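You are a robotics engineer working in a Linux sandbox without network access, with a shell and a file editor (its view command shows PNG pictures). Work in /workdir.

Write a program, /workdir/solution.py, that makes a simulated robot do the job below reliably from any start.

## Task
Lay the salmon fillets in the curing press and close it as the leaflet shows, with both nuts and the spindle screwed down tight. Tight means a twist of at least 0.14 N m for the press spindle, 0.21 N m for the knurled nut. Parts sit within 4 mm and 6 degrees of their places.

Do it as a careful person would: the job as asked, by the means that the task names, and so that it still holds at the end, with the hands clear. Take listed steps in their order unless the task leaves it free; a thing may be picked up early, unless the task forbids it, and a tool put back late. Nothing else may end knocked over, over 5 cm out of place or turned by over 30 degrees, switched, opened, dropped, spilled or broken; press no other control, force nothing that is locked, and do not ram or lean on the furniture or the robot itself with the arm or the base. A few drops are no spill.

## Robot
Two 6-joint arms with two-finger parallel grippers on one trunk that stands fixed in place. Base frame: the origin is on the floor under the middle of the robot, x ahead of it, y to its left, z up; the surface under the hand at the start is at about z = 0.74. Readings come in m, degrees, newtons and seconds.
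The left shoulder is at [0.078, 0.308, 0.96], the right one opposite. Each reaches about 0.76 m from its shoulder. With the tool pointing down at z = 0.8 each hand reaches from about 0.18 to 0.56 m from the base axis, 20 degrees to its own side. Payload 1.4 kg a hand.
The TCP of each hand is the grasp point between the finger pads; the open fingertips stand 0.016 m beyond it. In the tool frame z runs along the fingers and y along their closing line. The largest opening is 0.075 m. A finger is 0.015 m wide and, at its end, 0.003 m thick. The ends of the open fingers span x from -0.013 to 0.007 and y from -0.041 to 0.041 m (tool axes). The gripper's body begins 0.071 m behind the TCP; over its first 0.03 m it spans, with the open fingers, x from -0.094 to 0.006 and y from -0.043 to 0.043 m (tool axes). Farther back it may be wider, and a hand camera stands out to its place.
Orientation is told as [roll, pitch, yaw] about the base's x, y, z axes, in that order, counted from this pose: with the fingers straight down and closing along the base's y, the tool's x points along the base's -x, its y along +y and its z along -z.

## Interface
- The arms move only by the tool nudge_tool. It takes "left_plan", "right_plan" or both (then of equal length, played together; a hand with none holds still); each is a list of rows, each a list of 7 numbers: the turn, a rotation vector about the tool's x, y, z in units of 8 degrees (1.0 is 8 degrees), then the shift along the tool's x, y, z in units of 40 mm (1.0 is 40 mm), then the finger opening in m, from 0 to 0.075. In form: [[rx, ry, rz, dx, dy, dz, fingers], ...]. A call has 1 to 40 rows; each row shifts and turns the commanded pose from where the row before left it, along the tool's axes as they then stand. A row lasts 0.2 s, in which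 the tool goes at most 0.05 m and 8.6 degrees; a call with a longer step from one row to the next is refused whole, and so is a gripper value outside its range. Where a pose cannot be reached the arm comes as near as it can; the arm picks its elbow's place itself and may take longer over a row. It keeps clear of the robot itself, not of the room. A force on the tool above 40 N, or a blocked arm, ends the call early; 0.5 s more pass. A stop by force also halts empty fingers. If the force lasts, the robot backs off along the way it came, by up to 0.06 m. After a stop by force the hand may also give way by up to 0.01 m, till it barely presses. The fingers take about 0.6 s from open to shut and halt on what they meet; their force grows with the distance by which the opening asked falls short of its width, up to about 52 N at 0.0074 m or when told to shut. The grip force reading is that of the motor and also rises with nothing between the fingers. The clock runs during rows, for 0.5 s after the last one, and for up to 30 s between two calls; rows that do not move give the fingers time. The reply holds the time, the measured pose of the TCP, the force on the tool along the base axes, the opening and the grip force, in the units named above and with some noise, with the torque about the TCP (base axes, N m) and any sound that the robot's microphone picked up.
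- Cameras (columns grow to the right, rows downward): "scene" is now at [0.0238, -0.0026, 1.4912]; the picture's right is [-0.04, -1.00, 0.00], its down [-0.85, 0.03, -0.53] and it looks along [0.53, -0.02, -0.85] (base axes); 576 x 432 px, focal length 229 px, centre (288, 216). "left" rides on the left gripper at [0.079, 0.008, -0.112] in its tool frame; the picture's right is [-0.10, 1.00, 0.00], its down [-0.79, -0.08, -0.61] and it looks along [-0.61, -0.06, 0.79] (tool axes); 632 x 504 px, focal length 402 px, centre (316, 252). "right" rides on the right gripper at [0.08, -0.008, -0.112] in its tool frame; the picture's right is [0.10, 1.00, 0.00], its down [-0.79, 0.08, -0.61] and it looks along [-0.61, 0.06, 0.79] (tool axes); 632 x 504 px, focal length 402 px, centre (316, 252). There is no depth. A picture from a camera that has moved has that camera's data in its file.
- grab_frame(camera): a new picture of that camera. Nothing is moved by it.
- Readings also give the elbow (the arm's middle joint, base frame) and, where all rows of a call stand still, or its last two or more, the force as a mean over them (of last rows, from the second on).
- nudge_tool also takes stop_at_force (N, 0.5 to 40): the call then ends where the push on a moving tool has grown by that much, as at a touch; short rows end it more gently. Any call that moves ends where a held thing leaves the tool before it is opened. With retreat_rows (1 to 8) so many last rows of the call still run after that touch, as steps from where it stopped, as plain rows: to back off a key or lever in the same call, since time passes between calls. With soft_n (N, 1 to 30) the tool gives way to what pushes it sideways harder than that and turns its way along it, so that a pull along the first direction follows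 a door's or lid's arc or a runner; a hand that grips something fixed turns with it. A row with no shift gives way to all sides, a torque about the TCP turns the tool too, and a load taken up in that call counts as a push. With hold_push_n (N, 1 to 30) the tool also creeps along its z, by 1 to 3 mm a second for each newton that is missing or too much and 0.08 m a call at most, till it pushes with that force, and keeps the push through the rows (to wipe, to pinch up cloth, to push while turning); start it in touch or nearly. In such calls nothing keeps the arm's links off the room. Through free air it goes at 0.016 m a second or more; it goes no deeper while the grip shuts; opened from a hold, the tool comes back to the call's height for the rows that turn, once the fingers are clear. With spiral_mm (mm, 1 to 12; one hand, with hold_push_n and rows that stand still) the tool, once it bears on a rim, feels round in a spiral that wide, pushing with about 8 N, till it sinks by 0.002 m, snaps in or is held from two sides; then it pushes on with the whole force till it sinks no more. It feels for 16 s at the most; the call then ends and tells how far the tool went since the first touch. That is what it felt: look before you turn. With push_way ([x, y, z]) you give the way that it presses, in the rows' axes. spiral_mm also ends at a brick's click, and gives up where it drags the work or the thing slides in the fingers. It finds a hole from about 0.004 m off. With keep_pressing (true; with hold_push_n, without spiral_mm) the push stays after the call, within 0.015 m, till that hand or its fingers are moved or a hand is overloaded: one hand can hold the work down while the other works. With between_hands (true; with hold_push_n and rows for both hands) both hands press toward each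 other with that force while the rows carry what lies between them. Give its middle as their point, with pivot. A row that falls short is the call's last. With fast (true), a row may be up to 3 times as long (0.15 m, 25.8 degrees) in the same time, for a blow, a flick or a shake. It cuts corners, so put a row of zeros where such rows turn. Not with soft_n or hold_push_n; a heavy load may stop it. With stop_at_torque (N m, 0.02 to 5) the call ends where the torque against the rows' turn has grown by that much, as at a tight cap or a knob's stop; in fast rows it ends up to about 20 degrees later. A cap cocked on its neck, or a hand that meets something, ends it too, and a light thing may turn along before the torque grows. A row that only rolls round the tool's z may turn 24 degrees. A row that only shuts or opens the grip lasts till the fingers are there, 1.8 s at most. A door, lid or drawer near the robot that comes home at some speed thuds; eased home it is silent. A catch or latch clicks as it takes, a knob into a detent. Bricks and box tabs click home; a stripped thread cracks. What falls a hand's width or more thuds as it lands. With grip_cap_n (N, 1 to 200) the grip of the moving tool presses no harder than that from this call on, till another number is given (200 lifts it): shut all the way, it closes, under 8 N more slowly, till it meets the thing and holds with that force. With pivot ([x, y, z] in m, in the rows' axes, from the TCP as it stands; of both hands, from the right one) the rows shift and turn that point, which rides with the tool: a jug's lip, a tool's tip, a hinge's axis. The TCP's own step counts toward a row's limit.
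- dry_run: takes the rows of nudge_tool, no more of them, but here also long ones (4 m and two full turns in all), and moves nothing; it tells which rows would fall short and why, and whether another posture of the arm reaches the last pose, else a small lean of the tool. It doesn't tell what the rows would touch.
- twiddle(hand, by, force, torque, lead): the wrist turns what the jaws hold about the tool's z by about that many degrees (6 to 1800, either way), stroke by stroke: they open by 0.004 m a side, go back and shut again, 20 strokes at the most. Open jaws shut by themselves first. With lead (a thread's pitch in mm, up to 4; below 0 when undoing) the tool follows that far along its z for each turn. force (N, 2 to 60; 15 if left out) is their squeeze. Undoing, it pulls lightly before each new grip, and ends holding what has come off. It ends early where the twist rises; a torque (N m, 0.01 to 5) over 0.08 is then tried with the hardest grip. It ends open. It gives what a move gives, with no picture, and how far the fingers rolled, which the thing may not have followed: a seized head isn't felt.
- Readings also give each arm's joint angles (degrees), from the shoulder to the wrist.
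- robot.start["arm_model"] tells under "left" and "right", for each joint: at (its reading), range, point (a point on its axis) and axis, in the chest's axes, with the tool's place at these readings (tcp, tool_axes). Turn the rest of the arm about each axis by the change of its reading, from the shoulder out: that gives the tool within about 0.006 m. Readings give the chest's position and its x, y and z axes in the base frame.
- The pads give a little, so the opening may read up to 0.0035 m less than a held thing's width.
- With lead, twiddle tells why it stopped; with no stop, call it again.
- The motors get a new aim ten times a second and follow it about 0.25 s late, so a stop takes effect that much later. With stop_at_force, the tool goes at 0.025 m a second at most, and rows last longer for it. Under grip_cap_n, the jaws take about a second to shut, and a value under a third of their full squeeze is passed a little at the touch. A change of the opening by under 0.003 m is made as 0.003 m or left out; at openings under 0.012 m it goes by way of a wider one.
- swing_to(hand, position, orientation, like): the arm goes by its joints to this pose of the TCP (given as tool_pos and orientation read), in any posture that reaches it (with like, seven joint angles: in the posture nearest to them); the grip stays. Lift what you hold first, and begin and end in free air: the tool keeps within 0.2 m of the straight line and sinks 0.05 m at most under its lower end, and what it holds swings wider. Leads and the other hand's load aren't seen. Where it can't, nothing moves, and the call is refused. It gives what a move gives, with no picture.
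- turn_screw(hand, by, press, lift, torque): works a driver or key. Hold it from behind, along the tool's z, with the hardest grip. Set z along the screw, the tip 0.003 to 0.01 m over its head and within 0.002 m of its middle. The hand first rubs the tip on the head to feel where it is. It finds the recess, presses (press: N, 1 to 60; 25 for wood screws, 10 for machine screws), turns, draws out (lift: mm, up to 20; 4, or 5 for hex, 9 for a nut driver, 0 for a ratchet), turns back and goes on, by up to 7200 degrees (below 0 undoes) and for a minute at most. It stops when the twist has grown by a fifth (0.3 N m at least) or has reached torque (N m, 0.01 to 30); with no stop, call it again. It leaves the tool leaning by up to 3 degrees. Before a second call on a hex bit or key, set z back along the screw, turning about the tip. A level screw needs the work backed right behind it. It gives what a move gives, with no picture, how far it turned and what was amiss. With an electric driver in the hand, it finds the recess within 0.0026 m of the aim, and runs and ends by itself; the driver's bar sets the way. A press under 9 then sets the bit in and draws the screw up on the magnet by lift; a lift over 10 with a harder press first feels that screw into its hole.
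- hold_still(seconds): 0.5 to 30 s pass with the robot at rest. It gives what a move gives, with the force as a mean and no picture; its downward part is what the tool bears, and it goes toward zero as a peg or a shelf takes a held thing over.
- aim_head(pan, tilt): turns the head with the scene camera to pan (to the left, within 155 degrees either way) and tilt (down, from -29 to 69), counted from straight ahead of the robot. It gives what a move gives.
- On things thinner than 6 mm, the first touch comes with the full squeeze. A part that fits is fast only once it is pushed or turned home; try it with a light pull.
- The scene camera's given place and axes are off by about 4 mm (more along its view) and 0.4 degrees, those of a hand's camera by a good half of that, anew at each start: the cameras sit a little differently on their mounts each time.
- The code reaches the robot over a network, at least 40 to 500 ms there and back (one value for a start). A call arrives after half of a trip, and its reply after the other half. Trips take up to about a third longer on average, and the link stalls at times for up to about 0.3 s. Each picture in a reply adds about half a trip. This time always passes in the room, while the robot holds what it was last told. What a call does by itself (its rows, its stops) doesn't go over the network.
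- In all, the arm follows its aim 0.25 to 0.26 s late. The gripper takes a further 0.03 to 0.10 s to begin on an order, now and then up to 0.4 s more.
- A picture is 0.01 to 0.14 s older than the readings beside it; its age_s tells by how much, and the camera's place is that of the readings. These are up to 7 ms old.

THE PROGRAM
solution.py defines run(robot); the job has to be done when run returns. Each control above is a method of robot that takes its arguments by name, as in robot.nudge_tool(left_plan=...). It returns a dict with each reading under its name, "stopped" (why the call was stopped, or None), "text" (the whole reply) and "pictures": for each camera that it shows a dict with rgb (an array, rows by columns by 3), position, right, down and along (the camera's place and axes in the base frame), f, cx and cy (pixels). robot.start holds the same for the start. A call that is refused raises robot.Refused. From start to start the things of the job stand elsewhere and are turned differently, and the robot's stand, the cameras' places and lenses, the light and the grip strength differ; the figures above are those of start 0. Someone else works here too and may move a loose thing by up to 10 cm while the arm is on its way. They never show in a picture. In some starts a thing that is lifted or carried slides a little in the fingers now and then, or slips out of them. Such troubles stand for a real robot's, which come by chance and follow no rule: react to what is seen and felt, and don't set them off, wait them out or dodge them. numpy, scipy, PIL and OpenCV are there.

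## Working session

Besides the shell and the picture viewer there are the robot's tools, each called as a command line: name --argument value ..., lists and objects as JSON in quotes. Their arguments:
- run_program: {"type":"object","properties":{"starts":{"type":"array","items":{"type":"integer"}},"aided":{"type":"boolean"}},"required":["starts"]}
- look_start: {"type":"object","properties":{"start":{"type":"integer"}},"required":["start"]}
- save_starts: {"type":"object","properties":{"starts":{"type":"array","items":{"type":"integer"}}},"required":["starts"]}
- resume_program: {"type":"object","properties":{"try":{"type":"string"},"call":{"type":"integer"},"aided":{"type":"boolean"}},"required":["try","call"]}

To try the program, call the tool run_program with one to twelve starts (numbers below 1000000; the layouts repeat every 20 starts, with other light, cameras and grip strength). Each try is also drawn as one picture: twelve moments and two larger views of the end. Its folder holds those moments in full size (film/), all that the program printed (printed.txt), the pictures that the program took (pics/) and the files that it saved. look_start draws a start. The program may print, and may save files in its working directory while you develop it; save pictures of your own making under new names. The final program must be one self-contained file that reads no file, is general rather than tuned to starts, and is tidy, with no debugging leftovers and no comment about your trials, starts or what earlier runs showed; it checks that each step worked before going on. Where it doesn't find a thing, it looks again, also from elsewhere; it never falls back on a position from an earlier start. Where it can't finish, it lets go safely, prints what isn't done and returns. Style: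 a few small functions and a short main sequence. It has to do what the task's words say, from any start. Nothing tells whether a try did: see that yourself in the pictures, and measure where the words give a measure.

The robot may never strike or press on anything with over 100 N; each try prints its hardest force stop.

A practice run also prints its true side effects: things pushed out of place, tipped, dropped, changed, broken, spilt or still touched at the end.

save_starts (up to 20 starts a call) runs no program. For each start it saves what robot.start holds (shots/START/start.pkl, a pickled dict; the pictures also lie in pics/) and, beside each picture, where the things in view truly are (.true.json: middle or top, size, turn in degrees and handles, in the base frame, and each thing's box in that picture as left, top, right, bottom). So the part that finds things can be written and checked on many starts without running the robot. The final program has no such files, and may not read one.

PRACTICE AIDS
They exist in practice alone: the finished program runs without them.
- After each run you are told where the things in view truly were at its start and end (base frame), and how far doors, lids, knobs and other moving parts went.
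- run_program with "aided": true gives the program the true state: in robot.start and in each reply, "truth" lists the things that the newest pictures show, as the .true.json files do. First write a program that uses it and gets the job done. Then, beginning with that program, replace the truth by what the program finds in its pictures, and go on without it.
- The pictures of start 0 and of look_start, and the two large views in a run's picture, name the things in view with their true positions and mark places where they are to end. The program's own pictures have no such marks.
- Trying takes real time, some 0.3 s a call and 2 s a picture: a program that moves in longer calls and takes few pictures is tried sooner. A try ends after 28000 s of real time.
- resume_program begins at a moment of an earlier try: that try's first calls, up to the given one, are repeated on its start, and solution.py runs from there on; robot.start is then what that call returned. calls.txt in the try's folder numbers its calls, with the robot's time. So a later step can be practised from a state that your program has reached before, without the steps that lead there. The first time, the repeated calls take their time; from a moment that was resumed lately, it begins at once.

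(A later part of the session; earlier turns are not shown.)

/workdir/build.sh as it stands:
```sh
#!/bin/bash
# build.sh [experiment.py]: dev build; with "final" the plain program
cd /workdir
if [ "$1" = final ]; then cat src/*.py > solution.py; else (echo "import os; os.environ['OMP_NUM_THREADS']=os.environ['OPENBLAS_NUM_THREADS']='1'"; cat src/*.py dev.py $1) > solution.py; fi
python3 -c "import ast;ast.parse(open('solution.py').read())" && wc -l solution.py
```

```bash
cd /workdir && cat src/m_main.py src/g_cell.py
```

```text
# ---------------------------------------------------------------- the job

class Task:
    """A part's seat on its support (mm), the height over it at which the part enters, how closely it is laid,
    and the twist that it needs. A screw's seat is where its thread begins."""

    def __init__(self, kind, support, x, y, z, turn=0, entry=0, within=2.3, torque=0, under=()):
        self.kind, self.support, self.seat = kind, support, shift(x / 1000, y / 1000, z / 1000) @ spin('z', turn)
        self.entry, self.hover, self.within = entry / 1000, max(entry + 15, 30) / 1000, within / 1000
        self.torque, self.under, self.thing, self.tried = torque, under, None, []

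    def goal(self):
        return self.support.pose @ self.seat

    def tolerance(self, again=False):
        """How far off its seat the part may be left. The margin for errors of sight and for nudges
        shrinks with each attempt, and when the part is checked again."""
        first = self.within + .0003 * max(0, len(self.tried) - 1)
        return min(.004, max(first + .0004, .0033 if self.kind in LAID else .004) if again else first)

    def reopen(self, world):
        """Counts the part as loose again, and gives it."""
        thing, self.thing = self.thing, None
        if thing:
            world.hand_over(thing, None, thing.pose, spread(1, 1))
        return thing

    def met_by(self, thing, within=.003):
        """Whether the thing is in this place. A fitted part is when it has come down."""
        off = inv(self.goal()) @ thing.pose
        height = max(off[2, 3], 0) if self.torque else abs(off[2, 3])
        turn = wrap(heading(off[:3, 0]), 180) * (self.kind.period == 180)
        return norm(off[:2, 3]) < within * (1 + (self.kind in FITTED)) and height < within and abs(turn) < 4.5 and lean(off) < 5


def leaflet(cell):
    """The leaflet's parts in their order, in groups of those that may nudge each other."""
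    base, plate = cell.base, cell.stock[STOCK.index(PLATE)]
    filling = [*(Task(FILLET, base, end * 46, 0, 36, 90, 18) for end in ENDS), Task(SACHET, base, 0, 0, 36, 90, 22, 2.8)]
    cap = Task(CAP, plate, 0, 0, 17.5, entry=8.5)
    return [[Task(DISH, base, 0, 0, 24, entry=6)],
            [Task(RACK, base, 0, 0, 28, entry=32, within=2, under=filling), *filling],
            [Task(kind, base, x, y, 62) for kind, x, y in
             ((CUCUMBER, 46, -23), (LEMON, -46, -23), (LEMON, 46, 23), (CUCUMBER, -46, 23))],
            [Task(PLATE, base, 0, 0, 72, entry=14, within=2, under=[cap]), cap],
            [Task(BEAM, base, 0, 0, 128.2, entry=36)],
            [Task(COLLAR, base, end * STUD_X, 0, 148.2, entry=16) for end in ENDS],
            [Task(NUT, base, end * STUD_X, 0, 164, torque=.21) for end in ENDS],
            [Task(SPINDLE, base, 0, 0, 128.2, entry=21, torque=.14)]]


def advance(cell, thing, task):
    """Puts the thing in its place, or if no grip allows that, somewhere handier."""
    world, pose = cell.world, thing.pose
    options, raised = placings(world, cell.arms, thing, pose, task), pose[2, 3] > TABLE + .02
    if grip := choose(world, thing, pose, options):
        take(cell, thing, grip)
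        task.tried.append((grip.arm, grip.final))
        put(cell, grip.arm, task)
    elif thing.kind in LAID and thing.brush < .003 and (raised or not options):
        thing.brush += .0015
    elif grip := choose(world, thing, pose, grips(cell.arms, thing.kind, pose, True)):
        take(cell, thing, grip)
        set_down(cell, grip.arm, task)
    elif not raised:
        draw(cell, thing)
    else:
        task.tried.append((None, None))
        raise Trouble(f'the {thing.kind.name} cannot be gripped')


def withdraw(cell, task):
    """Takes a part out of the press again and lays it on the table."""
    thing = task.reopen(cell.world)
    for _ in range(4):
        if thing in cell.world.things and not thing.held and norm((thing.pose - task.goal())[:2, 3]) < .05:
            with contextlib.suppress(Trouble):
                if grip := choose(cell.world, thing, thing.pose, grips(cell.arms, thing.kind, thing.pose)):
                    take(cell, thing, grip)
        with contextlib.suppress(Trouble):
            empty_hands(cell, task)


def examine(cell, task, thing):
    """Takes a close look at a part, and gives how well it fits. One that lies flat about its seat is measured afresh."""
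    flat = level(thing.pose, task.goal()[2, 3])
    if task.kind in LAID and abs(apply(thing.pose - flat, task.kind.skin)).max() < .006:
        cell.world.hand_over(thing, thing.carrier, flat, spread((2.5, 2.5, .4), (.4, .4, 3)))
    return inspect(cell, thing)


def still_in_place(cell, task):
    """Checks a part again that was in its place. It may be half hidden or in shadow by now."""
    try:
        there = task.kind not in LAID or examine(cell, task, task.thing) > .3 or task.under
    except Trouble:
        there = True
    return there and task.met_by(task.thing, task.tolerance(True))


def install(cell, task):
    """Works at a part until a look shows it in its place. Gives whether it had to be touched."""
    if task.thing and still_in_place(cell, task):
        return False
    again = bool(task.reopen(cell.world))
    for _ in range(36):
        try:
            empty_hands(cell, task)
            thing = cell.locate(task.kind, task.goal()[:3, 3])
            share = examine(cell, task, thing)
            if task.met_by(thing, task.tolerance(again)):
                task.thing = thing
                cell.world.hand_over(thing, cell.base, thing.pose, spread(.5, .5))
                return not again
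            if thing.fallen or share < .8 and thing.pose[2, 3] < TABLE + .02:
                if cell.world.find(cell.last, thing, thing.pose[:3, 3], share + .06):
                    inspect(cell, thing)
            again = False
            for upper in task.under[::-1]:
                withdraw(cell, upper)
            advance(cell, thing, task)
        except Trouble as trouble:
            print(f'{task.kind.name}: {trouble}')
    empty_hands(cell, task)
    raise Trouble(f'the {task.kind.name} is not in its place')


def assemble(cell, group):
    """Goes round a group's parts until all have been seen in their places since one was last touched."""
    seen = 0
    for task in group * 6:
        seen = 1 if install(cell, task) else seen + 1
        if seen == len(group):
            return
    raise Trouble('the parts do not stay in their places')


def fasten(cell, task):
    """Works at a screw until it is tight."""
    for _ in range(4):
        install(cell, task)
        try:
            return tighten(cell, task)
        except Trouble as trouble:
            print(f'{task.kind.name}: {trouble}')
    raise Trouble(f'the {task.kind.name} is not tight')


def run(robot):
    cell = Cell(robot)
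    groups = leaflet(cell)
    try:
        cell.survey()
        while groups:
            assemble(cell, groups[0])
            for task in groups[0]:
                if task.torque:
                    fasten(cell, task)
            groups.pop(0)
        print('The press is packed and screwed down.')
    except Trouble as trouble:
        print(f'Stopped, as {trouble}. Not done:', ', '.join(task.kind.name for group in groups for task in group))
    with contextlib.suppress(Trouble):
        cell.clear()


# ---------------------------------------------------------------- looking

STOCK = (BASE, LEAFLET, DISH, BOARD, PLATE, RACK, BEAM, BLOCK, FILLET, FILLET, LEMON, LEMON, CUCUMBER, CUCUMBER,
         COLLAR, COLLAR, NUT, NUT, SPINDLE, SACHET, CAP)


def viewpoint(arm, target, distance, tilt, roll=0., above=18., aside=0.):
    """The pose from which the hand camera sees the target so many degrees above its picture's middle."""
    angle = np.radians(38 - above)
    seen = arm.mount[:3, 3] + distance * np.array([-np.sin(angle), 0, np.cos(angle)])
    for more in range(0, 40, 3):
        T = hand_pose((0, 0, 0), heading(np.subtract(target, arm.shoulder)) + aside, tilt + more, roll)
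        T = shift(*np.subtract(target, apply(T, seen))) @ T
        if strain(arm.joints(T)) < 1.5:
            break
    return T


def doubt_after(world, arm, q, thing):
    """How unsure (mm) the thing's pose would still be after a picture taken at these joint angles.
    Over the table's level that pose counts from the base."""
    eye, base = copy.copy(arm), world.of(BASE)[0]
    eye.q, eye.width = q, OPEN
    sight = Sight(arm.sample, eye)
    eye.mask_hand(sight)
    arm.other.mask_hand(sight)
    info, known = sight.promise(thing, world.things), world.belief.cov[np.ix_(thing.at, thing.at)]
    if thing.pose[2, 3] > TABLE + .02:
        A, H = adjoint(inv(thing.pose) @ base.pose), world.coupling(base, thing)
        unsure = A @ inv(sight.promise(base, world.things) + np.diag(spread(1.2, .4) ** -2)) @ A.T
        info, known = solve(np.eye(6) + info @ unsure, info), H @ world.belief.cov @ H.T
    cov = inv(info + inv(known + np.diag(spread(.7, .7) ** 2)))
    return 1000 * np.sqrt(np.diag(cov) @ np.repeat([1, thing.kind.radius ** 2 / 3], 3))


def way_to_view(world, arm, thing):
    """The route to the clear pose from which the arm's camera tells most about the thing, if there is one."""
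    space, target = Space(world, arm, beside=True), apply(thing.pose, thing.kind.box[0])
    for distances, asides in ((.2, .26, .33, .4), (0, -35, 35)), ((.26, .4, .48, .56), (0, -35, 35, -70, 70)):
        views = []
        for distance, tilt, roll, aside in itertools.product(distances, (0, 25, 45), (0, -60, 60), asides):
            T = viewpoint(arm, target, distance + thing.kind.radius / 2, tilt, roll, 13, aside)
            if (q := arm.joints(T)) is not None and q[2] < 145 and (cost := space.crowding(q, OPEN)) < .7:
                views.append((cost + strain(q) / 4 + abs(q - arm.q).max() / 300 + doubt_after(world, arm, q, thing), T))
        for _, T in sorted(views, key=lambda view: view[0])[:15]:
            with contextlib.suppress(Trouble):
                return route(world, arm, T, OPEN)


class Cell:
    """The robot and what it knows."""

    def __init__(self, robot):
        self.robot, self.world = robot, World()
        self.head = Head(self.world.belief)
        self.arms = [Arm(robot, name, self.world.belief) for name in ('left', 'right')]
        self.arms[0].other, self.arms[1].other = self.arms[::-1]
        self.stock = [self.world.add(kind) for kind in STOCK]
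        self.base, self.out, self.last = self.stock[0], self.arms[0], None

    def move(self, arm, goal, opening):
        """Takes an arm to a pose; where no way has room to spare, a close one does."""
        for margin, bend in itertools.product((1, .2), ((0, 0, 0), (-25, 0, 25), (-25, 20, 5), (-20, 0, 0))):
            with contextlib.suppress(Trouble):
                legs = route(self.world, arm, goal, opening, margin, bend)
                break
        else:
            arm.failed += [q for q in [arm.joints(goal)] if q is not None]
            raise Trouble(f'the {arm.name} arm has no clear way')
        arm.travel(legs, opening)

    def park(self, arm, alone=False):
        """Takes an arm home; if it cannot get there, the other goes first."""
        try:
            if norm(arm.tool[:3, 3] - arm.home[:3, 3]) > .05:
                self.move(arm, arm.home, arm.opening)
        except Trouble:
            if alone:
                raise
            self.park(arm.other, True)
            self.park(arm, True)

    def clear(self):
        for arm in sorted(self.arms, key=lambda arm: arm is self.out):
            self.park(arm)

    def go(self, arm, goal, opening=OPEN):
        """Brings one arm to a pose, with the other out of its way. A hand with a load stays shut."""
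        self.park(arm.other)
        self.out = arm
        self.move(arm, goal, arm.opening if arm.load else opening)

    def watch(self, arm, thing):
        """Brings an empty hand to where it sees the thing well, if there is such a place."""
        if way := way_to_view(self.world, arm, thing):
            arm.travel(way, OPEN)

    def search(self, view):
        for thing in self.stock:
            if thing not in self.world.things:
                self.world.find(view, thing)
        for spindle, block in itertools.product(self.world.of(SPINDLE), self.world.of(BLOCK)):
            stands = lean(spindle.pose) < 20 and spindle.pose[2, 3] < TABLE + .01
            if stands and norm((spindle.pose - block.pose)[:2, 3]) > .012:
                self.world.lay(block, shift(*spindle.pose[:2, 3], TABLE), 3, 15)

    def overview(self):
        self.clear()
        return View(self.robot.grab_frame(camera='scene')['pictures']['scene'], self.head)

    def scan(self, arm, *view):
        """Searches from a viewpoint, if the arm can get there."""
        with contextlib.suppress(Trouble):
            self.go(arm, viewpoint(arm, *view))
            self.look(arm)
            self.search(self.last)

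    def locate(self, kind, near):
        """The loose thing of that kind that is nearest to a place. If none is known, it is looked for from all sides."""
        def loose():
            return [thing for thing in self.world.of(kind) if not thing.carrier]
        if not loose():
            self.search(self.overview())
        for (x, y), arm in itertools.product(((.5, .05), (.42, .35), (.36, .05), (.68, .3), (.68, 0)), self.arms):
            if not loose():
                self.scan(arm, (x, y * arm.side, TABLE), .4, 10)
        if not loose():
            raise Trouble(f'the {kind.name} was not found')
        return min(loose(), key=lambda thing: norm(thing.pose[:3, 3] - near))

    def look(self, arm, sought=None):
        """Takes a picture with the hand and brings the belief up to date; a loose part that has left its place
        is sought round it. Gives how well each thing fits."""
        view = self.last = arm.view()
        shares = self.world.review(view)
        for thing, share in shares.items():
            if not thing.carrier and thing.kind in SITES and share < (.55 if thing is sought else .3):
                plain = thing is sought or len(view.outline(thing, self.world.things)[0]) > 50
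                if plain and self.world.find(view, thing, thing.pose[:3, 3]):
                    shares[thing] = 1
        return shares

    def survey(self):
        """Finds all parts from above, then learns each arm's errors from views of the press."""
        for arm in self.arms:
            for turn in (0, -25, 25):
                arm.follow([arm.joints(hand_pose((.55, .3 * arm.side, 1.1), turn, 60))], .04)
                if arm.find_mount(View(self.robot.grab_frame(camera=arm.name)['pictures'][arm.name], arm)) > .7:
                    break
            arm.follow([arm.joints(arm.home)], .04)
        self.robot.aim_head(pan=0, tilt=54)
        view = self.overview()
        self.world.find_table(view)
        self.search(view)
        middle = apply(self.locate(BASE, np.zeros(3)).pose, [0, 0, .03])
        for arm in self.arms:
            self.go(arm, viewpoint(arm, middle, .4, 15))
            doubt = self.world.belief.cov.copy()
            self.world.measure(arm.view(), self.base, .3)
            self.world.belief.cov = doubt
            self.look(arm)
            for target in ((middle, .36, 22, 60), (middle, .36, 22, -60), ((.44, .32 * arm.side, .75), .4, 6, 0, 14),
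                           ((.68, .25 * arm.side, .75), .44, 20)):
                self.scan(arm, *target)
```

```bash
cd /workdir && ./build.sh final && head -40 solution.py && grep -n -i -E "truth|debug|TODO|open\(|pickle|start [0-9]|run [0-9]|trial" solution.py; grep -n "print(" solution.py; python3 -m pyflakes solution.py 2>&1 | head
```

```text
2161 solution.py
"""Packs the curing press as its leaflet shows and screws it down.

Every part has a small solid model. Its outline is fitted in the pictures, and one Kalman filter keeps the
parts' poses together with the arms' own errors. Grips and paths are chosen by reach and clearance.
Poses are 4x4 matrices in the base frame, lengths are metres (mm in the tables) and angles degrees.
"""
import collections
import contextlib
import copy
import functools
import itertools

import cv2
import numpy as np
from numpy.linalg import inv, norm, solve
from scipy.spatial import KDTree
from scipy.spatial.transform import Rotation

TABLE = .74
UP = np.array([0, 0, 1.])
DOWNWARD = np.diag([-1., 1., -1., 1.])


class Trouble(Exception):
    """A step did not work."""


# ---------------------------------------------------------------- poses

def frame(R=np.eye(3), p=(0, 0, 0)):
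    T = np.eye(4)
    T[:3, :3], T[:3, 3] = R, p
    return T


def shift(x=0., y=0., z=0.):
    return frame(p=(x, y, z))


def spin(axis, degrees):
917:        before, trials = (thing.place, self.belief.cov.copy()), []
924:                trials.append(((score + 1.5 * share - 1) * len(outline[0]) ** .5, T, update))
925:        if not trials:
928:        _, T, update = max(trials, key=lambda trial: trial[0])
2018:    def reopen(self, world):
2071:    thing = task.reopen(cell.world)
2102:    again = bool(task.reopen(cell.world))
2120:            print(f'{task.kind.name}: {trouble}')
2142:            print(f'{task.kind.name}: {trouble}')
2157:        print('The press is packed and screwed down.')
2159:        print(f'Stopped, as {trouble}. Not done:', ', '.join(task.kind.name for group in groups for task in group))
python3.13: No module named pyflakes
```

run_program --starts '[200,201,202,203,204,205,206,207,208,209,210,211]' --aided false

```text
start 200: the program ran to its end; ended at 851 s after 370 calls; force stops 0; side effects: none; picture: runs/043_start200/film.png
truly, at the start (base frame, m): press base middle [0.483, 0.052, 0.822], turned -92.0 degrees; curing dish middle [0.41, 0.313, 0.758], turned -88.0 degrees; drain rack middle [0.551, 0.307, 0.769], turned -94.0 degrees; salmon fillet middle [0.419, -0.144, 0.761], turned -96.0 degrees; lemon slice middle [0.6, -0.437, 0.745], turned -83.0 degrees; cucumber slice middle [0.79, -0.255, 0.745], turned 90.0 degrees; salmon fillet middle [0.426, -0.273, 0.761], turned -150.0 degrees; lemon slice middle [0.347, -0.438, 0.745], turned 117.0 degrees; cucumber slice middle [0.475, -0.418, 0.745], turned 26.0 degrees; juniper sachet middle [0.367, 0.023, 0.749], turned -174.0 degrees; press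 plate middle [0.589, -0.182, 0.753], turned -172.0 degrees; press beam middle [0.637, 0.065, 0.75], turned -92.0 degrees; collar middle [0.554, 0.467, 0.744], turned 6.0 degrees; collar middle [0.649, 0.298, 0.744], turned -110.0 degrees; press spindle middle [0.728, -0.151, 0.756], turned -171.0 degrees; knurled nut middle [0.362, 0.144, 0.748], turned 136.0 degrees
truly, at the end (base frame, m): press base middle [0.483, 0.052, 0.822], turned -92.0 degrees; curing dish middle [0.483, 0.05, 0.782], turned -91.0 degrees; drain rack middle [0.482, 0.048, 0.797], turned 90.0 degrees; salmon fillet middle [0.482, 0.0, 0.789], turned -92.0 degrees; lemon slice middle [0.6, -0.437, 0.745], turned -83.0 degrees; cucumber slice middle [0.79, -0.255, 0.745], turned 90.0 degrees; salmon fillet middle [0.507, 0.107, 0.803], turned -75.0 degrees; lemon slice middle [0.347, -0.438, 0.745], turned 117.0 degrees; cucumber slice middle [0.475, -0.418, 0.745], turned 26.0 degrees; juniper sachet middle [0.367, 0.023, 0.749], turned -174.0 degrees; press plate middle [0.589, -0.182, 0.753], turned -172.0 degrees; thrust cap middle [0.546, -0.3, 0.748], turned -104.0 degrees; press beam middle [0.637, 0.065, 0.75], turned -92.0 degrees; collar middle [0.554, 0.467, 0.744], turned 6.0 degrees; press spindle middle [0.728, -0.151, 0.756], turned -171.0 degrees; knurled nut middle [0.362, 0.144, 0.748], turned 136.0 degrees
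salmon fillet: the left arm was stopped: stopped in row 10 (left hand): the held thing left the tool; the commanded pose is now the measured one
salmon fillet: the salmon fillet has moved
salmon fillet: the salmon fillet has moved
salmon fillet: the salmon fillet has moved
salmon fillet: the salmon fillet is not where it was
salmon fillet: the salmon fillet is not where it was
salmon fillet: the salmon fillet is not where it was
salmon fillet: the salmon fillet has moved
salmon fillet: the salmon fillet has moved
salmon fillet: the salmon fillet has moved
salmon fillet: the salmon fillet has moved
salmon fillet: the salmon fillet is not in the hand as it should be
salmon fillet: the salmon fillet has moved
salmon fillet: the salmon fillet is not where it was
salmon fillet: the salmon fillet is not where it was
salmon fillet: the salmon fillet is not where it was
salmon fillet: the salmon fillet is not where it was
salmon fillet: the salmon fillet is not where it was
salmon fillet: the salmon fillet has moved
salmon fillet: the salmon fillet is not where it was
salmon fillet: the salmon fillet is not where it was
salmon fillet: the salmon fillet is not where it was
salmon fillet: the salmon fillet is not where it was
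salmon fillet: the salmon fillet has moved
salmon fillet: the salmon fillet is not where it was
salmon fillet: the salmon fillet has moved
salmon fillet: the salmon fillet has moved
salmon fillet: the salmon fillet is not in the hand as it should be
salmon fillet: the salmon fillet has moved
salmon fillet: the salmon fillet has moved
salmon fillet: the salmon fillet is not in the hand as it should be
salmon fillet: the salmon fillet has moved
salmon fillet: the salmon fillet has moved
salmon fillet: the salmon fillet has moved
Stopped, as the salmon fillet is not in its place. Not done: drain rack, salmon fillet, salmon fillet, juniper sachet, cucumber slice, lemon slice, lemon slice, cucumber slice, press plate, thrust cap, press beam, collar, collar, knurled nut, knurled nut, press spindle

start 201: the program ran to its end; ended at 2438 s after 1065 calls; force stops 0; side effects: none; picture: runs/043_start201/film.png
truly, at the start (base frame, m): press base middle [0.457, 0.04, 0.822], turned -90.0 degrees; curing dish middle [0.37, 0.315, 0.758], turned -103.0 degrees; drain rack middle [0.517, 0.315, 0.769], turned -90.0 degrees; salmon fillet middle [0.435, -0.344, 0.758], turned -130.0 degrees; lemon slice middle [0.287, -0.184, 0.751], turned -94.0 degrees; cucumber slice middle [0.322, -0.309, 0.753], turned 80.0 degrees; salmon fillet middle [0.354, -0.237, 0.761], turned -89.0 degrees; lemon slice middle [0.321, -0.438, 0.745], turned -143.0 degrees; cucumber slice middle [0.478, -0.222, 0.745], turned -152.0 degrees; juniper sachet middle [0.322, 0.068, 0.749], turned -6.0 degrees; press plate middle [0.594, -0.22, 0.753], turned -84.0 degrees; thrust cap middle [0.477, -0.444, 0.748], turned 100.0 degrees; press beam middle [0.689, -0.001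, 0.75], turned -6.0 degrees; collar middle [0.504, 0.44, 0.744], turned 137.0 degrees; collar middle [0.562, 0.469, 0.744], turned -54.0 degrees; press spindle middle [0.75, -0.199, 0.756], turned -115.0 degrees
truly, at the end (base frame, m): press base middle [0.457, 0.04, 0.822], turned -90.0 degrees; curing dish middle [0.456, 0.04, 0.782], turned 90.0 degrees; drain rack middle [0.457, 0.04, 0.797], turned 90.0 degrees; salmon fillet middle [0.457, 0.086, 0.789], turned -89.0 degrees; salmon fillet middle [0.457, -0.006, 0.789], turned -89.0 degrees; press plate middle [0.458, 0.039, 0.825], turned -90.0 degrees; thrust cap middle [0.459, 0.039, 0.838], turned 176.0 degrees; press beam middle [0.458, 0.04, 0.878], turned 90.0 degrees; collar middle [0.457, 0.157, 0.892], turned -77.0 degrees; press spindle middle [0.458, 0.04, 0.885], turned 60.0 degrees; knurled nut middle [0.457, 0.158, 0.905], turned -51.0 degrees; knurled nut middle [0.457, -0.078, 0.905], turned 172.0 degrees; fish board middle [0.353, -0.257, 0.744], turned -92.0 degrees; lemon peel tube middle [0.437, 0.72, 0.807], turned -90.0 degrees; cardamom tube middle [0.437, 0.775, 0.807], turned -90.0 degrees; pink pepper tube middle [0.497, 0.72, 0.807], turned -90.0 degrees
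drain rack: the left arm was stopped: stopped in row 5 (left hand): the held thing left the tool; the commanded pose is now the measured one
salmon fillet: the salmon fillet is not where it was
knurled nut: the left arm was stopped: stopped in row 7 (left hand): the held thing left the tool; the commanded pose is now the measured one
knurled nut: the left arm was stopped: stopped in row 6 (left hand): the held thing left the tool; the commanded pose is now the measured one
The press is packed and screwed down.

start 202: the program ran to its end; ended at 2500 s after 1174 calls; force stops 0; side effects: none; picture: runs/043_start202/film.png
truly, at the start (base frame, m): press base middle [0.477, -0.056, 0.822], turned -95.0 degrees; curing dish middle [0.377, 0.242, 0.758], turned -88.0 degrees; drain rack middle [0.517, 0.215, 0.769], turned -90.0 degrees; salmon fillet middle [0.309, -0.3, 0.761], turned 130.0 degrees; lemon slice middle [0.495, -0.501, 0.745], turned 32.0 degrees; cucumber slice middle [0.384, -0.406, 0.753], turned -96.0 degrees; salmon fillet middle [0.364, -0.558, 0.753], turned -87.0 degrees; lemon slice middle [0.404, -0.302, 0.753], turned 106.0 degrees; cucumber slice middle [0.498, -0.428, 0.745], turned 123.0 degrees; juniper sachet middle [0.329, -0.039, 0.749], turned -161.0 degrees; press plate middle [0.548, -0.282, 0.753], turned -6.0 degrees; press beam middle [0.605, -0.067, 0.75], turned -90.0 degrees; collar middle [0.481, 0.379, 0.744], turned -40.0 degrees; collar middle [0.605, 0.184, 0.744], turned 44.0 degrees; press spindle middle [0.592, -0.401, 0.777], turned 175.0 degrees; knurled nut middle [0.284, -0.129, 0.748], turned 80.0 degrees
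truly, at the end (base frame, m): press base middle [0.472, -0.056, 0.822], turned -92.0 degrees; curing dish middle [0.471, -0.055, 0.782], turned -92.0 degrees; drain rack middle [0.472, -0.056, 0.797], turned -92.0 degrees; salmon fillet middle [0.469, -0.101, 0.789], turned 89.0 degrees; salmon fillet middle [0.473, -0.01, 0.789], turned -91.0 degrees; press plate middle [0.473, -0.056, 0.825], turned 89.0 degrees; thrust cap middle [0.473, -0.056, 0.838], turned 15.0 degrees; press beam middle [0.472, -0.056, 0.878], turned -92.0 degrees; collar middle [0.475, 0.061, 0.892], turned -83.0 degrees; collar middle [0.468, -0.174, 0.892], turned -43.0 degrees; press spindle middle [0.472, -0.056, 0.885], turned -155.0 degrees; knurled nut middle [0.475, 0.062, 0.905], turned 151.0 degrees; knurled nut middle [0.468, -0.174, 0.905], turned -40.0 degrees; lemon peel tube middle [0.437, 0.62, 0.807], turned -90.0 degrees; fish board middle [0.36, -0.358, 0.744], turned -96.0 degrees; cardamom tube middle [0.437, 0.675, 0.807], turned -90.0 degrees
press beam: the press beam has moved
collar: the collar has shifted in the hand
The press is packed and screwed down.

start 203: the program ran to its end; ended at 2558 s after 1293 calls; force stops 0; side effects: none; picture: runs/043_start203/film.png
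truly, at the start (base frame, m): press base middle [0.517, 0.053, 0.822], turned -79.0 degrees; curing dish middle [0.435, 0.352, 0.758], turned -92.0 degrees; drain rack middle [0.568, 0.343, 0.769], turned -90.0 degrees; salmon fillet middle [0.743, -0.125, 0.753], turned 132.0 degrees; lemon slice middle [0.458, -0.331, 0.753], turned 6.0 degrees; cucumber slice middle [0.469, -0.446, 0.745], turned -91.0 degrees; salmon fillet middle [0.403, -0.2, 0.761], turned 73.0 degrees; lemon slice middle [0.384, -0.429, 0.745], turned 82.0 degrees; cucumber slice middle [0.553, -0.355, 0.745], turned -49.0 degrees; juniper sachet middle [0.353, 0.006, 0.749], turned -57.0 degrees; press plate middle [0.579, -0.201, 0.753], turned -87.0 degrees; thrust cap middle [0.766, -0.368, 0.748], turned 156.0 degrees; press beam middle [0.652, 0.04, 0.75], turned -90.0 degrees; collar middle [0.664, 0.408, 0.744], turned -109.0 degrees; collar middle [0.666, 0.223, 0.744], turned -115.0 degrees; press spindle middle [0.615, -0.434, 0.756], turned 0.0 degrees
truly, at the end (base frame, m): press base middle [0.512, 0.049, 0.822], turned -83.0 degrees; curing dish middle [0.511, 0.049, 0.782], turned 98.0 degrees; drain rack middle [0.509, 0.051, 0.797], turned 98.0 degrees; salmon fillet middle [0.504, 0.096, 0.789], turned 98.0 degrees; salmon fillet middle [0.515, 0.005, 0.789], turned 98.0 degrees; press plate middle [0.508, 0.047, 0.825], turned -82.0 degrees; thrust cap middle [0.508, 0.047, 0.838], turned -142.0 degrees; press beam middle [0.512, 0.049, 0.878], turned -83.0 degrees; collar middle [0.497, 0.166, 0.892], turned -118.0 degrees; press spindle middle [0.512, 0.049, 0.885], turned 112.0 degrees; knurled nut middle [0.497, 0.166, 0.905], turned -84.0 degrees; knurled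 nut middle [0.527, -0.068, 0.905], turned 105.0 degrees; fish board middle [0.434, -0.261, 0.744], turned -93.0 degrees; lemon peel tube middle [0.487, 0.72, 0.807], turned -90.0 degrees
salmon fillet: the salmon fillet is not where it was
salmon fillet: the right arm was stopped: stopped in row 5 (right hand): the held thing left the tool; the commanded pose is now the measured one
thrust cap: there is no room at the thrust cap
The press is packed and screwed down.

start 204: the program ran to its end; ended at 2066 s after 1005 calls; force stops 4, the hardest at 48 N; side effects: none; picture: runs/043_start204/film.png
truly, at the start (base frame, m): press base middle [0.488, 0.038, 0.822], turned -91.0 degrees; curing dish middle [0.37, 0.308, 0.758], turned -92.0 degrees; drain rack middle [0.5, 0.312, 0.769], turned -90.0 degrees; salmon fillet middle [0.354, -0.168, 0.761], turned -83.0 degrees; lemon slice middle [0.424, -0.321, 0.753], turned 94.0 degrees; cucumber slice middle [0.31, -0.453, 0.745], turned 149.0 degrees; salmon fillet middle [0.367, -0.241, 0.761], turned -77.0 degrees; lemon slice middle [0.31, -0.372, 0.749], turned -46.0 degrees; cucumber slice middle [0.518, -0.432, 0.745], turned 21.0 degrees; juniper sachet middle [0.315, 0.045, 0.749], turned 113.0 degrees; press plate middle [0.522, -0.215, 0.753], turned -90.0 degrees; thrust cap middle [0.709, -0.184, 0.748], turned 73.0 degrees; press beam middle [0.602, 0.04, 0.75], turned -90.0 degrees; collar middle [0.61, 0.235, 0.744], turned -105.0 degrees; press spindle middle [0.719, -0.285, 0.756], turned 68.0 degrees; knurled nut middle [0.369, 0.142, 0.748], turned 2.0 degrees
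truly, at the end (base frame, m): press base middle [0.482, 0.032, 0.822], turned -96.0 degrees; curing dish middle [0.483, 0.031, 0.782], turned 84.0 degrees; drain rack middle [0.486, 0.033, 0.797], turned -96.0 degrees; salmon fillet middle [0.485, -0.013, 0.789], turned -96.0 degrees; salmon fillet middle [0.494, 0.078, 0.789], turned -96.0 degrees; press plate middle [0.498, 0.032, 0.825], turned -97.0 degrees; press beam middle [0.482, 0.032, 0.878], turned -96.0 degrees; collar middle [0.496, 0.149, 0.892], turned 86.0 degrees; press spindle middle [0.719, -0.285, 0.756], turned 68.0 degrees; knurled nut middle [0.496, 0.149, 0.911], turned -68.0 degrees; knurled nut middle [0.469, -0.085, 0.905], turned 17.0 degrees; fish board middle [0.37, -0.261, 0.744], turned -80.0 degrees; lemon peel tube middle [0.437, 0.72, 0.807], turned -90.0 degrees; pink pepper tube middle [0.497, 0.72, 0.807], turned -90.0 degrees; cardamom tube middle [0.437, 0.775, 0.807], turned -90.0 degrees
press beam: the right arm was stopped: stopped in row 4 (right hand): the held thing left the tool; the commanded pose is now the measured one
collar: the collar has shifted in the hand
collar: the collar has shifted in the hand
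knurled nut: the left arm was stopped: stopped in row 3 (left hand): the force on the tool passed its limit at 45 N (the readings are from after the stop); the commanded pose is now the measured one
knurled nut: the left arm was stopped: stopped in row 3 (left hand): the force on the tool passed its limit at 46 N (the readings are from after the stop); the commanded pose is now the measured one
knurled nut: the left arm was stopped: stopped in row 3 (left hand): the force on the tool passed its limit at 47 N (the readings are from after the stop); the commanded pose is now the measured one
knurled nut: the left arm was stopped: stopped in row 2 (left hand): the force on the tool passed its limit at 48 N (the readings are from after the stop); the commanded pose is now the measured one
Stopped, as the knurled nut is not tight. Not done: knurled nut, knurled nut, press spindle

start 205: the program ran to its end; ended at 2474 s after 1104 calls; force stops 0; side effects: none; picture: runs/043_start205/film.png
truly, at the start (base frame, m): press base middle [0.48, 0.121, 0.822], turned -89.0 degrees; curing dish middle [0.366, 0.416, 0.758], turned 85.0 degrees; drain rack middle [0.51, 0.381, 0.769], turned -88.0 degrees; salmon fillet middle [0.372, -0.082, 0.761], turned -94.0 degrees; lemon slice middle [0.302, -0.228, 0.752], turned 150.0 degrees; cucumber slice middle [0.709, -0.24, 0.745], turned -141.0 degrees; salmon fillet middle [0.37, -0.157, 0.761], turned -88.0 degrees; lemon slice middle [0.461, -0.385, 0.745], turned -139.0 degrees; cucumber slice middle [0.436, -0.294, 0.751], turned -88.0 degrees; juniper sachet middle [0.325, 0.1, 0.749], turned -3.0 degrees; press plate middle [0.536, -0.199, 0.753], turned 2.0 degrees; thrust cap middle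 [0.709, -0.062, 0.748], turned -105.0 degrees; press beam middle [0.611, 0.111, 0.75], turned -90.0 degrees; collar middle [0.601, 0.476, 0.744], turned -92.0 degrees; press spindle middle [0.592, -0.377, 0.756], turned -31.0 degrees; knurled nut middle [0.33, 0.026, 0.748], turned 139.0 degrees
truly, at the end (base frame, m): press base middle [0.48, 0.121, 0.822], turned -88.0 degrees; curing dish middle [0.48, 0.12, 0.782], turned -88.0 degrees; drain rack middle [0.48, 0.121, 0.797], turned 92.0 degrees; salmon fillet middle [0.48, 0.075, 0.789], turned -89.0 degrees; salmon fillet middle [0.479, 0.167, 0.789], turned -88.0 degrees; press plate middle [0.48, 0.12, 0.825], turned 92.0 degrees; thrust cap middle [0.48, 0.12, 0.838], turned -101.0 degrees; press beam middle [0.48, 0.121, 0.878], turned -88.0 degrees; collar middle [0.477, 0.239, 0.892], turned -113.0 degrees; press spindle middle [0.48, 0.121, 0.885], turned 154.0 degrees; knurled nut middle [0.477, 0.239, 0.905], turned -145.0 degrees; knurled nut middle [0.484, 0.003, 0.905], turned -59.0 degrees; lemon peel tube middle [0.437, 0.77, 0.807], turned -90.0 degrees; fish board middle [0.37, -0.177, 0.744], turned -91.0 degrees
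press spindle: the left arm cannot reach that far
The press is packed and screwed down.

start 206: the program ran to its end; ended at 2656 s after 1400 calls; force stops 0; side effects: none; picture: runs/043_start206/film.png
truly, at the start (base frame, m): press base middle [0.54, 0.051, 0.822], turned -90.0 degrees; curing dish middle [0.431, 0.32, 0.758], turned -93.0 degrees; drain rack middle [0.573, 0.317, 0.769], turned -92.0 degrees; salmon fillet middle [0.373, -0.125, 0.761], turned -177.0 degrees; lemon slice middle [0.349, -0.386, 0.75], turned 126.0 degrees; cucumber slice middle [0.465, -0.425, 0.745], turned -26.0 degrees; salmon fillet middle [0.405, -0.223, 0.761], turned -84.0 degrees; lemon slice middle [0.413, -0.356, 0.753], turned -174.0 degrees; cucumber slice middle [0.713, -0.386, 0.745], turned -28.0 degrees; juniper sachet middle [0.4, -0.003, 0.749], turned 148.0 degrees; press plate middle [0.58, -0.207, 0.753], turned -94.0 degrees; thrust cap middle [0.556, -0.436, 0.748], turned 8.0 degrees; press beam middle [0.652, 0.04, 0.75], turned -90.0 degrees; collar middle [0.662, 0.37, 0.744], turned -90.0 degrees; collar middle [0.447, 0.485, 0.744], turned 62.0 degrees; press spindle middle [0.794, -0.201, 0.756], turned 133.0 degrees
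truly, at the end (base frame, m): press base middle [0.535, 0.05, 0.822], turned -92.0 degrees; curing dish middle [0.535, 0.049, 0.782], turned 87.0 degrees; drain rack middle [0.536, 0.05, 0.797], turned -94.0 degrees; salmon fillet middle [0.531, 0.004, 0.789], turned -94.0 degrees; salmon fillet middle [0.537, 0.096, 0.789], turned -93.0 degrees; press plate middle [0.536, 0.047, 0.825], turned -93.0 degrees; thrust cap middle [0.536, 0.047, 0.838], turned 96.0 degrees; press beam middle [0.534, 0.049, 0.878], turned -92.0 degrees; collar middle [0.54, 0.167, 0.892], turned -8.0 degrees; press spindle middle [0.534, 0.049, 0.885], turned 72.0 degrees; knurled nut middle [0.54, 0.168, 0.905], turned 62.0 degrees; knurled nut middle [0.53, -0.068, 0.905], turned -174.0 degrees; fish board middle [0.406, -0.243, 0.744], turned -87.0 degrees; lemon peel tube middle [0.487, 0.72, 0.807], turned -90.0 degrees
press beam: the press beam has moved
press beam: the press beam has moved
press beam: the press beam has moved
press beam: the press beam is not in the hand as it should be
press beam: the press beam has moved
press beam: the press beam has moved
press spindle: the press spindle has moved
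The press is packed and screwed down.

start 207: the program ran to its end; ended at 2149 s after 1171 calls; force stops 0; side effects: none; picture: runs/043_start207/film.png
truly, at the start (base frame, m): press base middle [0.462, 0.049, 0.822], turned -92.0 degrees; curing dish middle [0.358, 0.343, 0.758], turned 79.0 degrees; drain rack middle [0.512, 0.314, 0.769], turned -91.0 degrees; salmon fillet middle [0.359, -0.162, 0.761], turned -91.0 degrees; lemon slice middle [0.312, -0.434, 0.745], turned -110.0 degrees; cucumber slice middle [0.356, -0.365, 0.753], turned 101.0 degrees; salmon fillet middle [0.375, -0.295, 0.761], turned -94.0 degrees; lemon slice middle [0.473, -0.377, 0.745], turned 99.0 degrees; cucumber slice middle [0.427, -0.45, 0.745], turned 114.0 degrees; juniper sachet middle [0.338, 0.056, 0.749], turned 18.0 degrees; press plate middle [0.517, -0.221, 0.753], turned -93.0 degrees; thrust cap middle [0.653, -0.135, 0.748], turned 98.0 degrees; press beam middle [0.691, -0.015, 0.75], turned -158.0 degrees; collar middle [0.507, 0.48, 0.744], turned -174.0 degrees; collar middle [0.582, 0.451, 0.744], turned -48.0 degrees; press spindle middle [0.668, -0.251, 0.756], turned -129.0 degrees
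truly, at the end (base frame, m): press base middle [0.461, 0.049, 0.822], turned -92.0 degrees; curing dish middle [0.46, 0.05, 0.782], turned -92.0 degrees; drain rack middle [0.462, 0.049, 0.797], turned 87.0 degrees; salmon fillet middle [0.458, 0.002, 0.789], turned -93.0 degrees; salmon fillet middle [0.463, 0.097, 0.789], turned -92.0 degrees; press plate middle [0.461, 0.047, 0.825], turned -94.0 degrees; thrust cap middle [0.461, 0.047, 0.838], turned 141.0 degrees; press beam middle [0.461, 0.049, 0.878], turned -92.0 degrees; collar middle [0.466, 0.166, 0.892], turned 139.0 degrees; press spindle middle [0.461, 0.049, 0.885], turned -167.0 degrees; knurled nut middle [0.466, 0.167, 0.905], turned 147.0 degrees; knurled nut middle [0.457, -0.069, 0.905], turned -102.0 degrees; fish board middle [0.363, -0.257, 0.744], turned -88.0 degrees; lemon peel tube middle [0.437, 0.72, 0.807], turned -90.0 degrees; pink pepper tube middle [0.497, 0.72, 0.807], turned -90.0 degrees
The press is packed and screwed down.

start 208: the program ran to its end; ended at 1411 s after 782 calls; force stops 0; side effects: none; picture: runs/043_start208/film.png
truly, at the start (base frame, m): press base middle [0.513, 0.095, 0.822], turned -87.0 degrees; curing dish middle [0.416, 0.36, 0.758], turned -93.0 degrees; drain rack middle [0.565, 0.36, 0.769], turned -94.0 degrees; salmon fillet middle [0.44, -0.097, 0.761], turned 101.0 degrees; lemon slice middle [0.549, -0.3, 0.745], turned 12.0 degrees; cucumber slice middle [0.387, -0.395, 0.745], turned 90.0 degrees; salmon fillet middle [0.365, -0.228, 0.761], turned -32.0 degrees; lemon slice middle [0.472, -0.345, 0.751], turned 124.0 degrees; cucumber slice middle [0.745, -0.196, 0.745], turned 124.0 degrees; juniper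 sachet middle [0.368, 0.117, 0.749], turned -168.0 degrees; press plate middle [0.568, -0.152, 0.753], turned -91.0 degrees; thrust cap middle [0.747, -0.278, 0.748], turned 124.0 degrees; press beam middle [0.653, 0.106, 0.75], turned -92.0 degrees; collar middle [0.447, 0.508, 0.744], turned 60.0 degrees; press spindle middle [0.675, -0.106, 0.756], turned 89.0 degrees; knurled nut middle [0.351, 0.213, 0.748], turned -81.0 degrees
truly, at the end (base frame, m): press base middle [0.513, 0.095, 0.822], turned -87.0 degrees; curing dish middle [0.513, 0.095, 0.782], turned 93.0 degrees; drain rack middle [0.513, 0.095, 0.797], turned 93.0 degrees; salmon fillet middle [0.515, 0.048, 0.789], turned 93.0 degrees; salmon fillet middle [0.51, 0.141, 0.789], turned -86.0 degrees; press plate middle [0.513, 0.095, 0.825], turned -88.0 degrees; thrust cap middle [0.513, 0.094, 0.838], turned -174.0 degrees; press beam middle [0.513, 0.095, 0.878], turned -87.0 degrees; collar middle [0.508, 0.213, 0.892], turned -25.0 degrees; collar middle [0.52, -0.023, 0.892], turned -128.0 degrees; press spindle middle [0.675, -0.106, 0.756], turned 89.0 degrees; knurled nut middle [0.519, -0.023, 0.911], turned -161.0 degrees; knurled nut middle [0.856, -0.067, 0.748], turned -175.0 degrees; casserole lid middle [0.028, -0.87, 1.076], turned 180.0 degrees; fish board middle [0.422, -0.21, 0.744], turned -90.0 degrees
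salmon fillet: the salmon fillet is not where it was
knurled nut: the knurled nut has moved
knurled nut: the knurled nut is not where it was
knurled nut: the knurled nut has moved
knurled nut: the knurled nut is out of reach
knurled nut: the knurled nut is out of reach
knurled nut: the knurled nut is out of reach
knurled nut: the knurled nut is out of reach
knurled nut: the knurled nut is out of reach
knurled nut: the knurled nut is out of reach
knurled nut: the knurled nut is out of reach
knurled nut: the knurled nut is out of reach
knurled nut: the knurled nut is out of reach
knurled nut: the knurled nut is out of reach
knurled nut: the knurled nut is out of reach
knurled nut: the knurled nut is out of reach
knurled nut: the knurled nut is out of reach
knurled nut: the knurled nut is out of reach
knurled nut: the knurled nut is out of reach
knurled nut: the knurled nut is out of reach
knurled nut: the knurled nut is out of reach
knurled nut: the knurled nut is out of reach
knurled nut: the knurled nut is out of reach
knurled nut: the knurled nut is out of reach
knurled nut: the knurled nut is out of reach
knurled nut: the knurled nut is out of reach
knurled nut: the knurled nut is out of reach
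knurled nut: the knurled nut is out of reach
knurled nut: the knurled nut is out of reach
knurled nut: the knurled nut is out of reach
knurled nut: the knurled nut is out of reach
knurled nut: the knurled nut is out of reach
knurled nut: the knurled nut is out of reach
knurled nut: the knurled nut is out of reach
knurled nut: the knurled nut is out of reach
knurled nut: the knurled nut is out of reach
knurled nut: the knurled nut is out of reach
knurled nut: the knurled nut is out of reach
knurled nut: the knurled nut is out of reach
Stopped, as the knurled nut is not in its place. Not done: knurled nut, knurled nut, press spindle

start 209: the program ran to its end; ended at 2142 s after 1100 calls; force stops 0; side effects: none; picture: runs/043_start209/film.png
truly, at the start (base frame, m): press base middle [0.459, 0.056, 0.822], turned -92.0 degrees; curing dish middle [0.364, 0.337, 0.758], turned 88.0 degrees; drain rack middle [0.507, 0.328, 0.769], turned -90.0 degrees; salmon fillet middle [0.389, -0.193, 0.761], turned -47.0 degrees; lemon slice middle [0.338, -0.279, 0.753], turned -90.0 degrees; cucumber slice middle [0.443, -0.341, 0.753], turned -167.0 degrees; salmon fillet middle [0.34, -0.412, 0.758], turned -60.0 degrees; lemon slice middle [0.573, -0.435, 0.745], turned 2.0 degrees; cucumber slice middle [0.499, -0.419, 0.745], turned -110.0 degrees; juniper sachet middle [0.319, 0.01, 0.749], turned -2.0 degrees; press plate middle [0.522, -0.215, 0.753], turned -90.0 degrees; press beam middle [0.755, -0.086, 0.75], turned -98.0 degrees; press spindle middle [0.686, -0.28, 0.756], turned 49.0 degrees; knurled nut middle [0.324, 0.123, 0.748], turned 62.0 degrees; knurled nut middle [0.335, -0.062, 0.748], turned 11.0 degrees; fish board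 middle [0.385, -0.256, 0.744], turned -89.0 degrees
truly, at the end (base frame, m): press base middle [0.459, 0.056, 0.822], turned -92.0 degrees; curing dish middle [0.46, 0.055, 0.782], turned -92.0 degrees; drain rack middle [0.46, 0.057, 0.797], turned 88.0 degrees; salmon fillet middle [0.457, 0.012, 0.789], turned -92.0 degrees; salmon fillet middle [0.462, 0.104, 0.789], turned -92.0 degrees; press plate middle [0.459, 0.054, 0.825], turned -93.0 degrees; thrust cap middle [0.459, 0.054, 0.838], turned 138.0 degrees; press beam middle [0.459, 0.055, 0.878], turned -92.0 degrees; collar middle [0.464, 0.174, 0.892], turned 145.0 degrees; press spindle middle [0.459, 0.055, 0.885], turned 118.0 degrees; knurled nut middle [0.464, 0.174, 0.905], turned 117.0 degrees; knurled nut middle [0.455, -0.062, 0.905], turned 35.0 degrees; lemon peel tube middle [0.437, 0.72, 0.807], turned -90.0 degrees; fish board middle [0.385, -0.256, 0.744], turned -89.0 degrees; cardamom tube middle [0.437, 0.775, 0.807], turned -90.0 degrees; pink pepper tube middle [0.497, 0.72, 0.807], turned -90.0 degrees
press beam: the press beam has moved
The press is packed and screwed down.

start 210: the program ran to its end; ended at 3637 s after 1453 calls; force stops 0; side effects: none; picture: runs/043_start210/film.png
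truly, at the start (base frame, m): press base middle [0.477, 0.058, 0.822], turned -86.0 degrees; curing dish middle [0.369, 0.365, 0.758], turned -86.0 degrees; drain rack middle [0.517, 0.315, 0.769], turned -90.0 degrees; salmon fillet middle [0.765, -0.238, 0.753], turned -157.0 degrees; lemon slice middle [0.328, -0.166, 0.753], turned 157.0 degrees; cucumber slice middle [0.311, -0.371, 0.753], turned -68.0 degrees; salmon fillet middle [0.362, -0.256, 0.761], turned -64.0 degrees; lemon slice middle [0.348, -0.442, 0.745], turned 91.0 degrees; cucumber slice middle [0.588, -0.438, 0.745], turned -116.0 degrees; juniper sachet middle [0.324, 0.115, 0.749], turned 109.0 degrees; press plate middle [0.509, -0.202, 0.753], turned -94.0 degrees; thrust cap middle [0.474, -0.334, 0.748], turned -60.0 degrees; press beam middle [0.602, 0.04, 0.75], turned -90.0 degrees; collar middle [0.514, 0.444, 0.744], turned -9.0 degrees; press spindle middle [0.462, -0.405, 0.756], turned -76.0 degrees; knurled nut middle [0.329, 0.04, 0.748], turned 131.0 degrees
truly, at the end (base frame, m): press base middle [0.477, 0.058, 0.822], turned -86.0 degrees; curing dish middle [0.477, 0.059, 0.782], turned 93.0 degrees; drain rack middle [0.479, 0.062, 0.797], turned 93.0 degrees; salmon fillet middle [0.468, 0.089, 0.789], turned -94.0 degrees; lemon slice middle [0.328, -0.166, 0.753], turned 157.0 degrees; cucumber slice middle [0.311, -0.371, 0.753], turned -68.0 degrees; salmon fillet middle [0.48, 0.014, 0.789], turned -87.0 degrees; lemon slice middle [0.348, -0.442, 0.745], turned 91.0 degrees; cucumber slice middle [0.588, -0.438, 0.745], turned -116.0 degrees; juniper sachet middle [0.346, 0.126, 0.749], turned -154.0 degrees; press plate middle [0.509, -0.202, 0.753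], turned -94.0 degrees; thrust cap middle [0.474, -0.334, 0.748], turned -60.0 degrees; press beam middle [0.602, 0.04, 0.75], turned -90.0 degrees; collar middle [0.514, 0.444, 0.744], turned -9.0 degrees; collar middle [0.606, 0.267, 0.744], turned 56.0 degrees; press spindle middle [0.462, -0.405, 0.756], turned -76.0 degrees
salmon fillet: the salmon fillet has shifted in the hand
drain rack: the drain rack is not where it was
drain rack: the drain rack was not found
drain rack: the drain rack was not found
drain rack: the drain rack was not found
drain rack: the drain rack was not found
drain rack: the drain rack was not found
drain rack: the drain rack was not found
drain rack: the drain rack was not found
drain rack: the drain rack was not found
drain rack: the drain rack was not found
drain rack: the drain rack was not found
drain rack: the drain rack was not found
drain rack: the drain rack was not found
drain rack: the drain rack was not found
drain rack: the drain rack was not found
drain rack: the drain rack was not found
drain rack: the drain rack was not found
drain rack: the drain rack was not found
drain rack: the drain rack was not found
drain rack: the drain rack was not found
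drain rack: the drain rack was not found
drain rack: the drain rack was not found
drain rack: the drain rack was not found
drain rack: the drain rack was not found
drain rack: the drain rack was not found
drain rack: the drain rack was not found
drain rack: the drain rack was not found
drain rack: the drain rack was not found
drain rack: the drain rack was not found
drain rack: the drain rack was not found
drain rack: the drain rack was not found
drain rack: the drain rack was not found
drain rack: the drain rack was not found
drain rack: the drain rack was not found
drain rack: the drain rack was not found
drain rack: the drain rack was not found
Stopped, as the drain rack is not in its place. Not done: drain rack, salmon fillet, salmon fillet, juniper sachet, cucumber slice, lemon slice, lemon slice, cucumber slice, press plate, thrust cap, press beam, collar, collar, knurled nut, knurled nut, press spindle

start 211: the program ran to its end; ended at 2187 s after 1092 calls; force stops 0; side effects: none; picture: runs/043_start211/film.png
truly, at the start (base frame, m): press base middle [0.464, -0.065, 0.822], turned -88.0 degrees; curing dish middle [0.372, 0.235, 0.758], turned -83.0 degrees; drain rack middle [0.512, 0.184, 0.769], turned -89.0 degrees; salmon fillet middle [0.719, -0.344, 0.753], turned 94.0 degrees; lemon slice middle [0.423, -0.306, 0.753], turned 154.0 degrees; cucumber slice middle [0.652, -0.251, 0.745], turned -23.0 degrees; salmon fillet middle [0.329, -0.318, 0.761], turned -108.0 degrees; lemon slice middle [0.387, -0.536, 0.745], turned 115.0 degrees; cucumber slice middle [0.303, -0.466, 0.751], turned 6.0 degrees; juniper sachet middle [0.319, 0.008, 0.749], turned -42.0 degrees; press plate middle [0.522, -0.315, 0.753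], turned -90.0 degrees; thrust cap middle [0.675, -0.492, 0.748], turned -102.0 degrees; press beam middle [0.593, -0.056, 0.75], turned -94.0 degrees; collar middle [0.614, 0.245, 0.744], turned -83.0 degrees; collar middle [0.55, 0.313, 0.744], turned -156.0 degrees; press spindle middle [0.518, -0.523, 0.756], turned 110.0 degrees
truly, at the end (base frame, m): press base middle [0.457, -0.059, 0.822], turned -85.0 degrees; curing dish middle [0.455, -0.058, 0.782], turned -85.0 degrees; drain rack middle [0.456, -0.057, 0.797], turned -86.0 degrees; salmon fillet middle [0.452, -0.013, 0.789], turned 96.0 degrees; salmon fillet middle [0.46, -0.103, 0.789], turned -86.0 degrees; press plate middle [0.455, -0.06, 0.825], turned -85.0 degrees; thrust cap middle [0.454, -0.06, 0.838], turned -51.0 degrees; press beam middle [0.457, -0.06, 0.878], turned -85.0 degrees; collar middle [0.467, -0.177, 0.892], turned -107.0 degrees; collar middle [0.446, 0.058, 0.892], turned -139.0 degrees; press spindle middle [0.457, -0.06, 0.885], turned 95.0 degrees; knurled nut middle [0.446, 0.058, 0.905], turned -39.0 degrees; knurled nut middle [0.467, -0.177, 0.905], turned 140.0 degrees; fish board middle [0.372, -0.36, 0.744], turned -90.0 degrees; lemon peel tube middle [0.437, 0.62, 0.807], turned -90.0 degrees; cardamom tube middle [0.437, 0.675, 0.807], turned -90.0 degrees
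press spindle: the press spindle has moved
press spindle: the press spindle is not where it was
press spindle: the press spindle has moved
The press is packed and screwed down.
```

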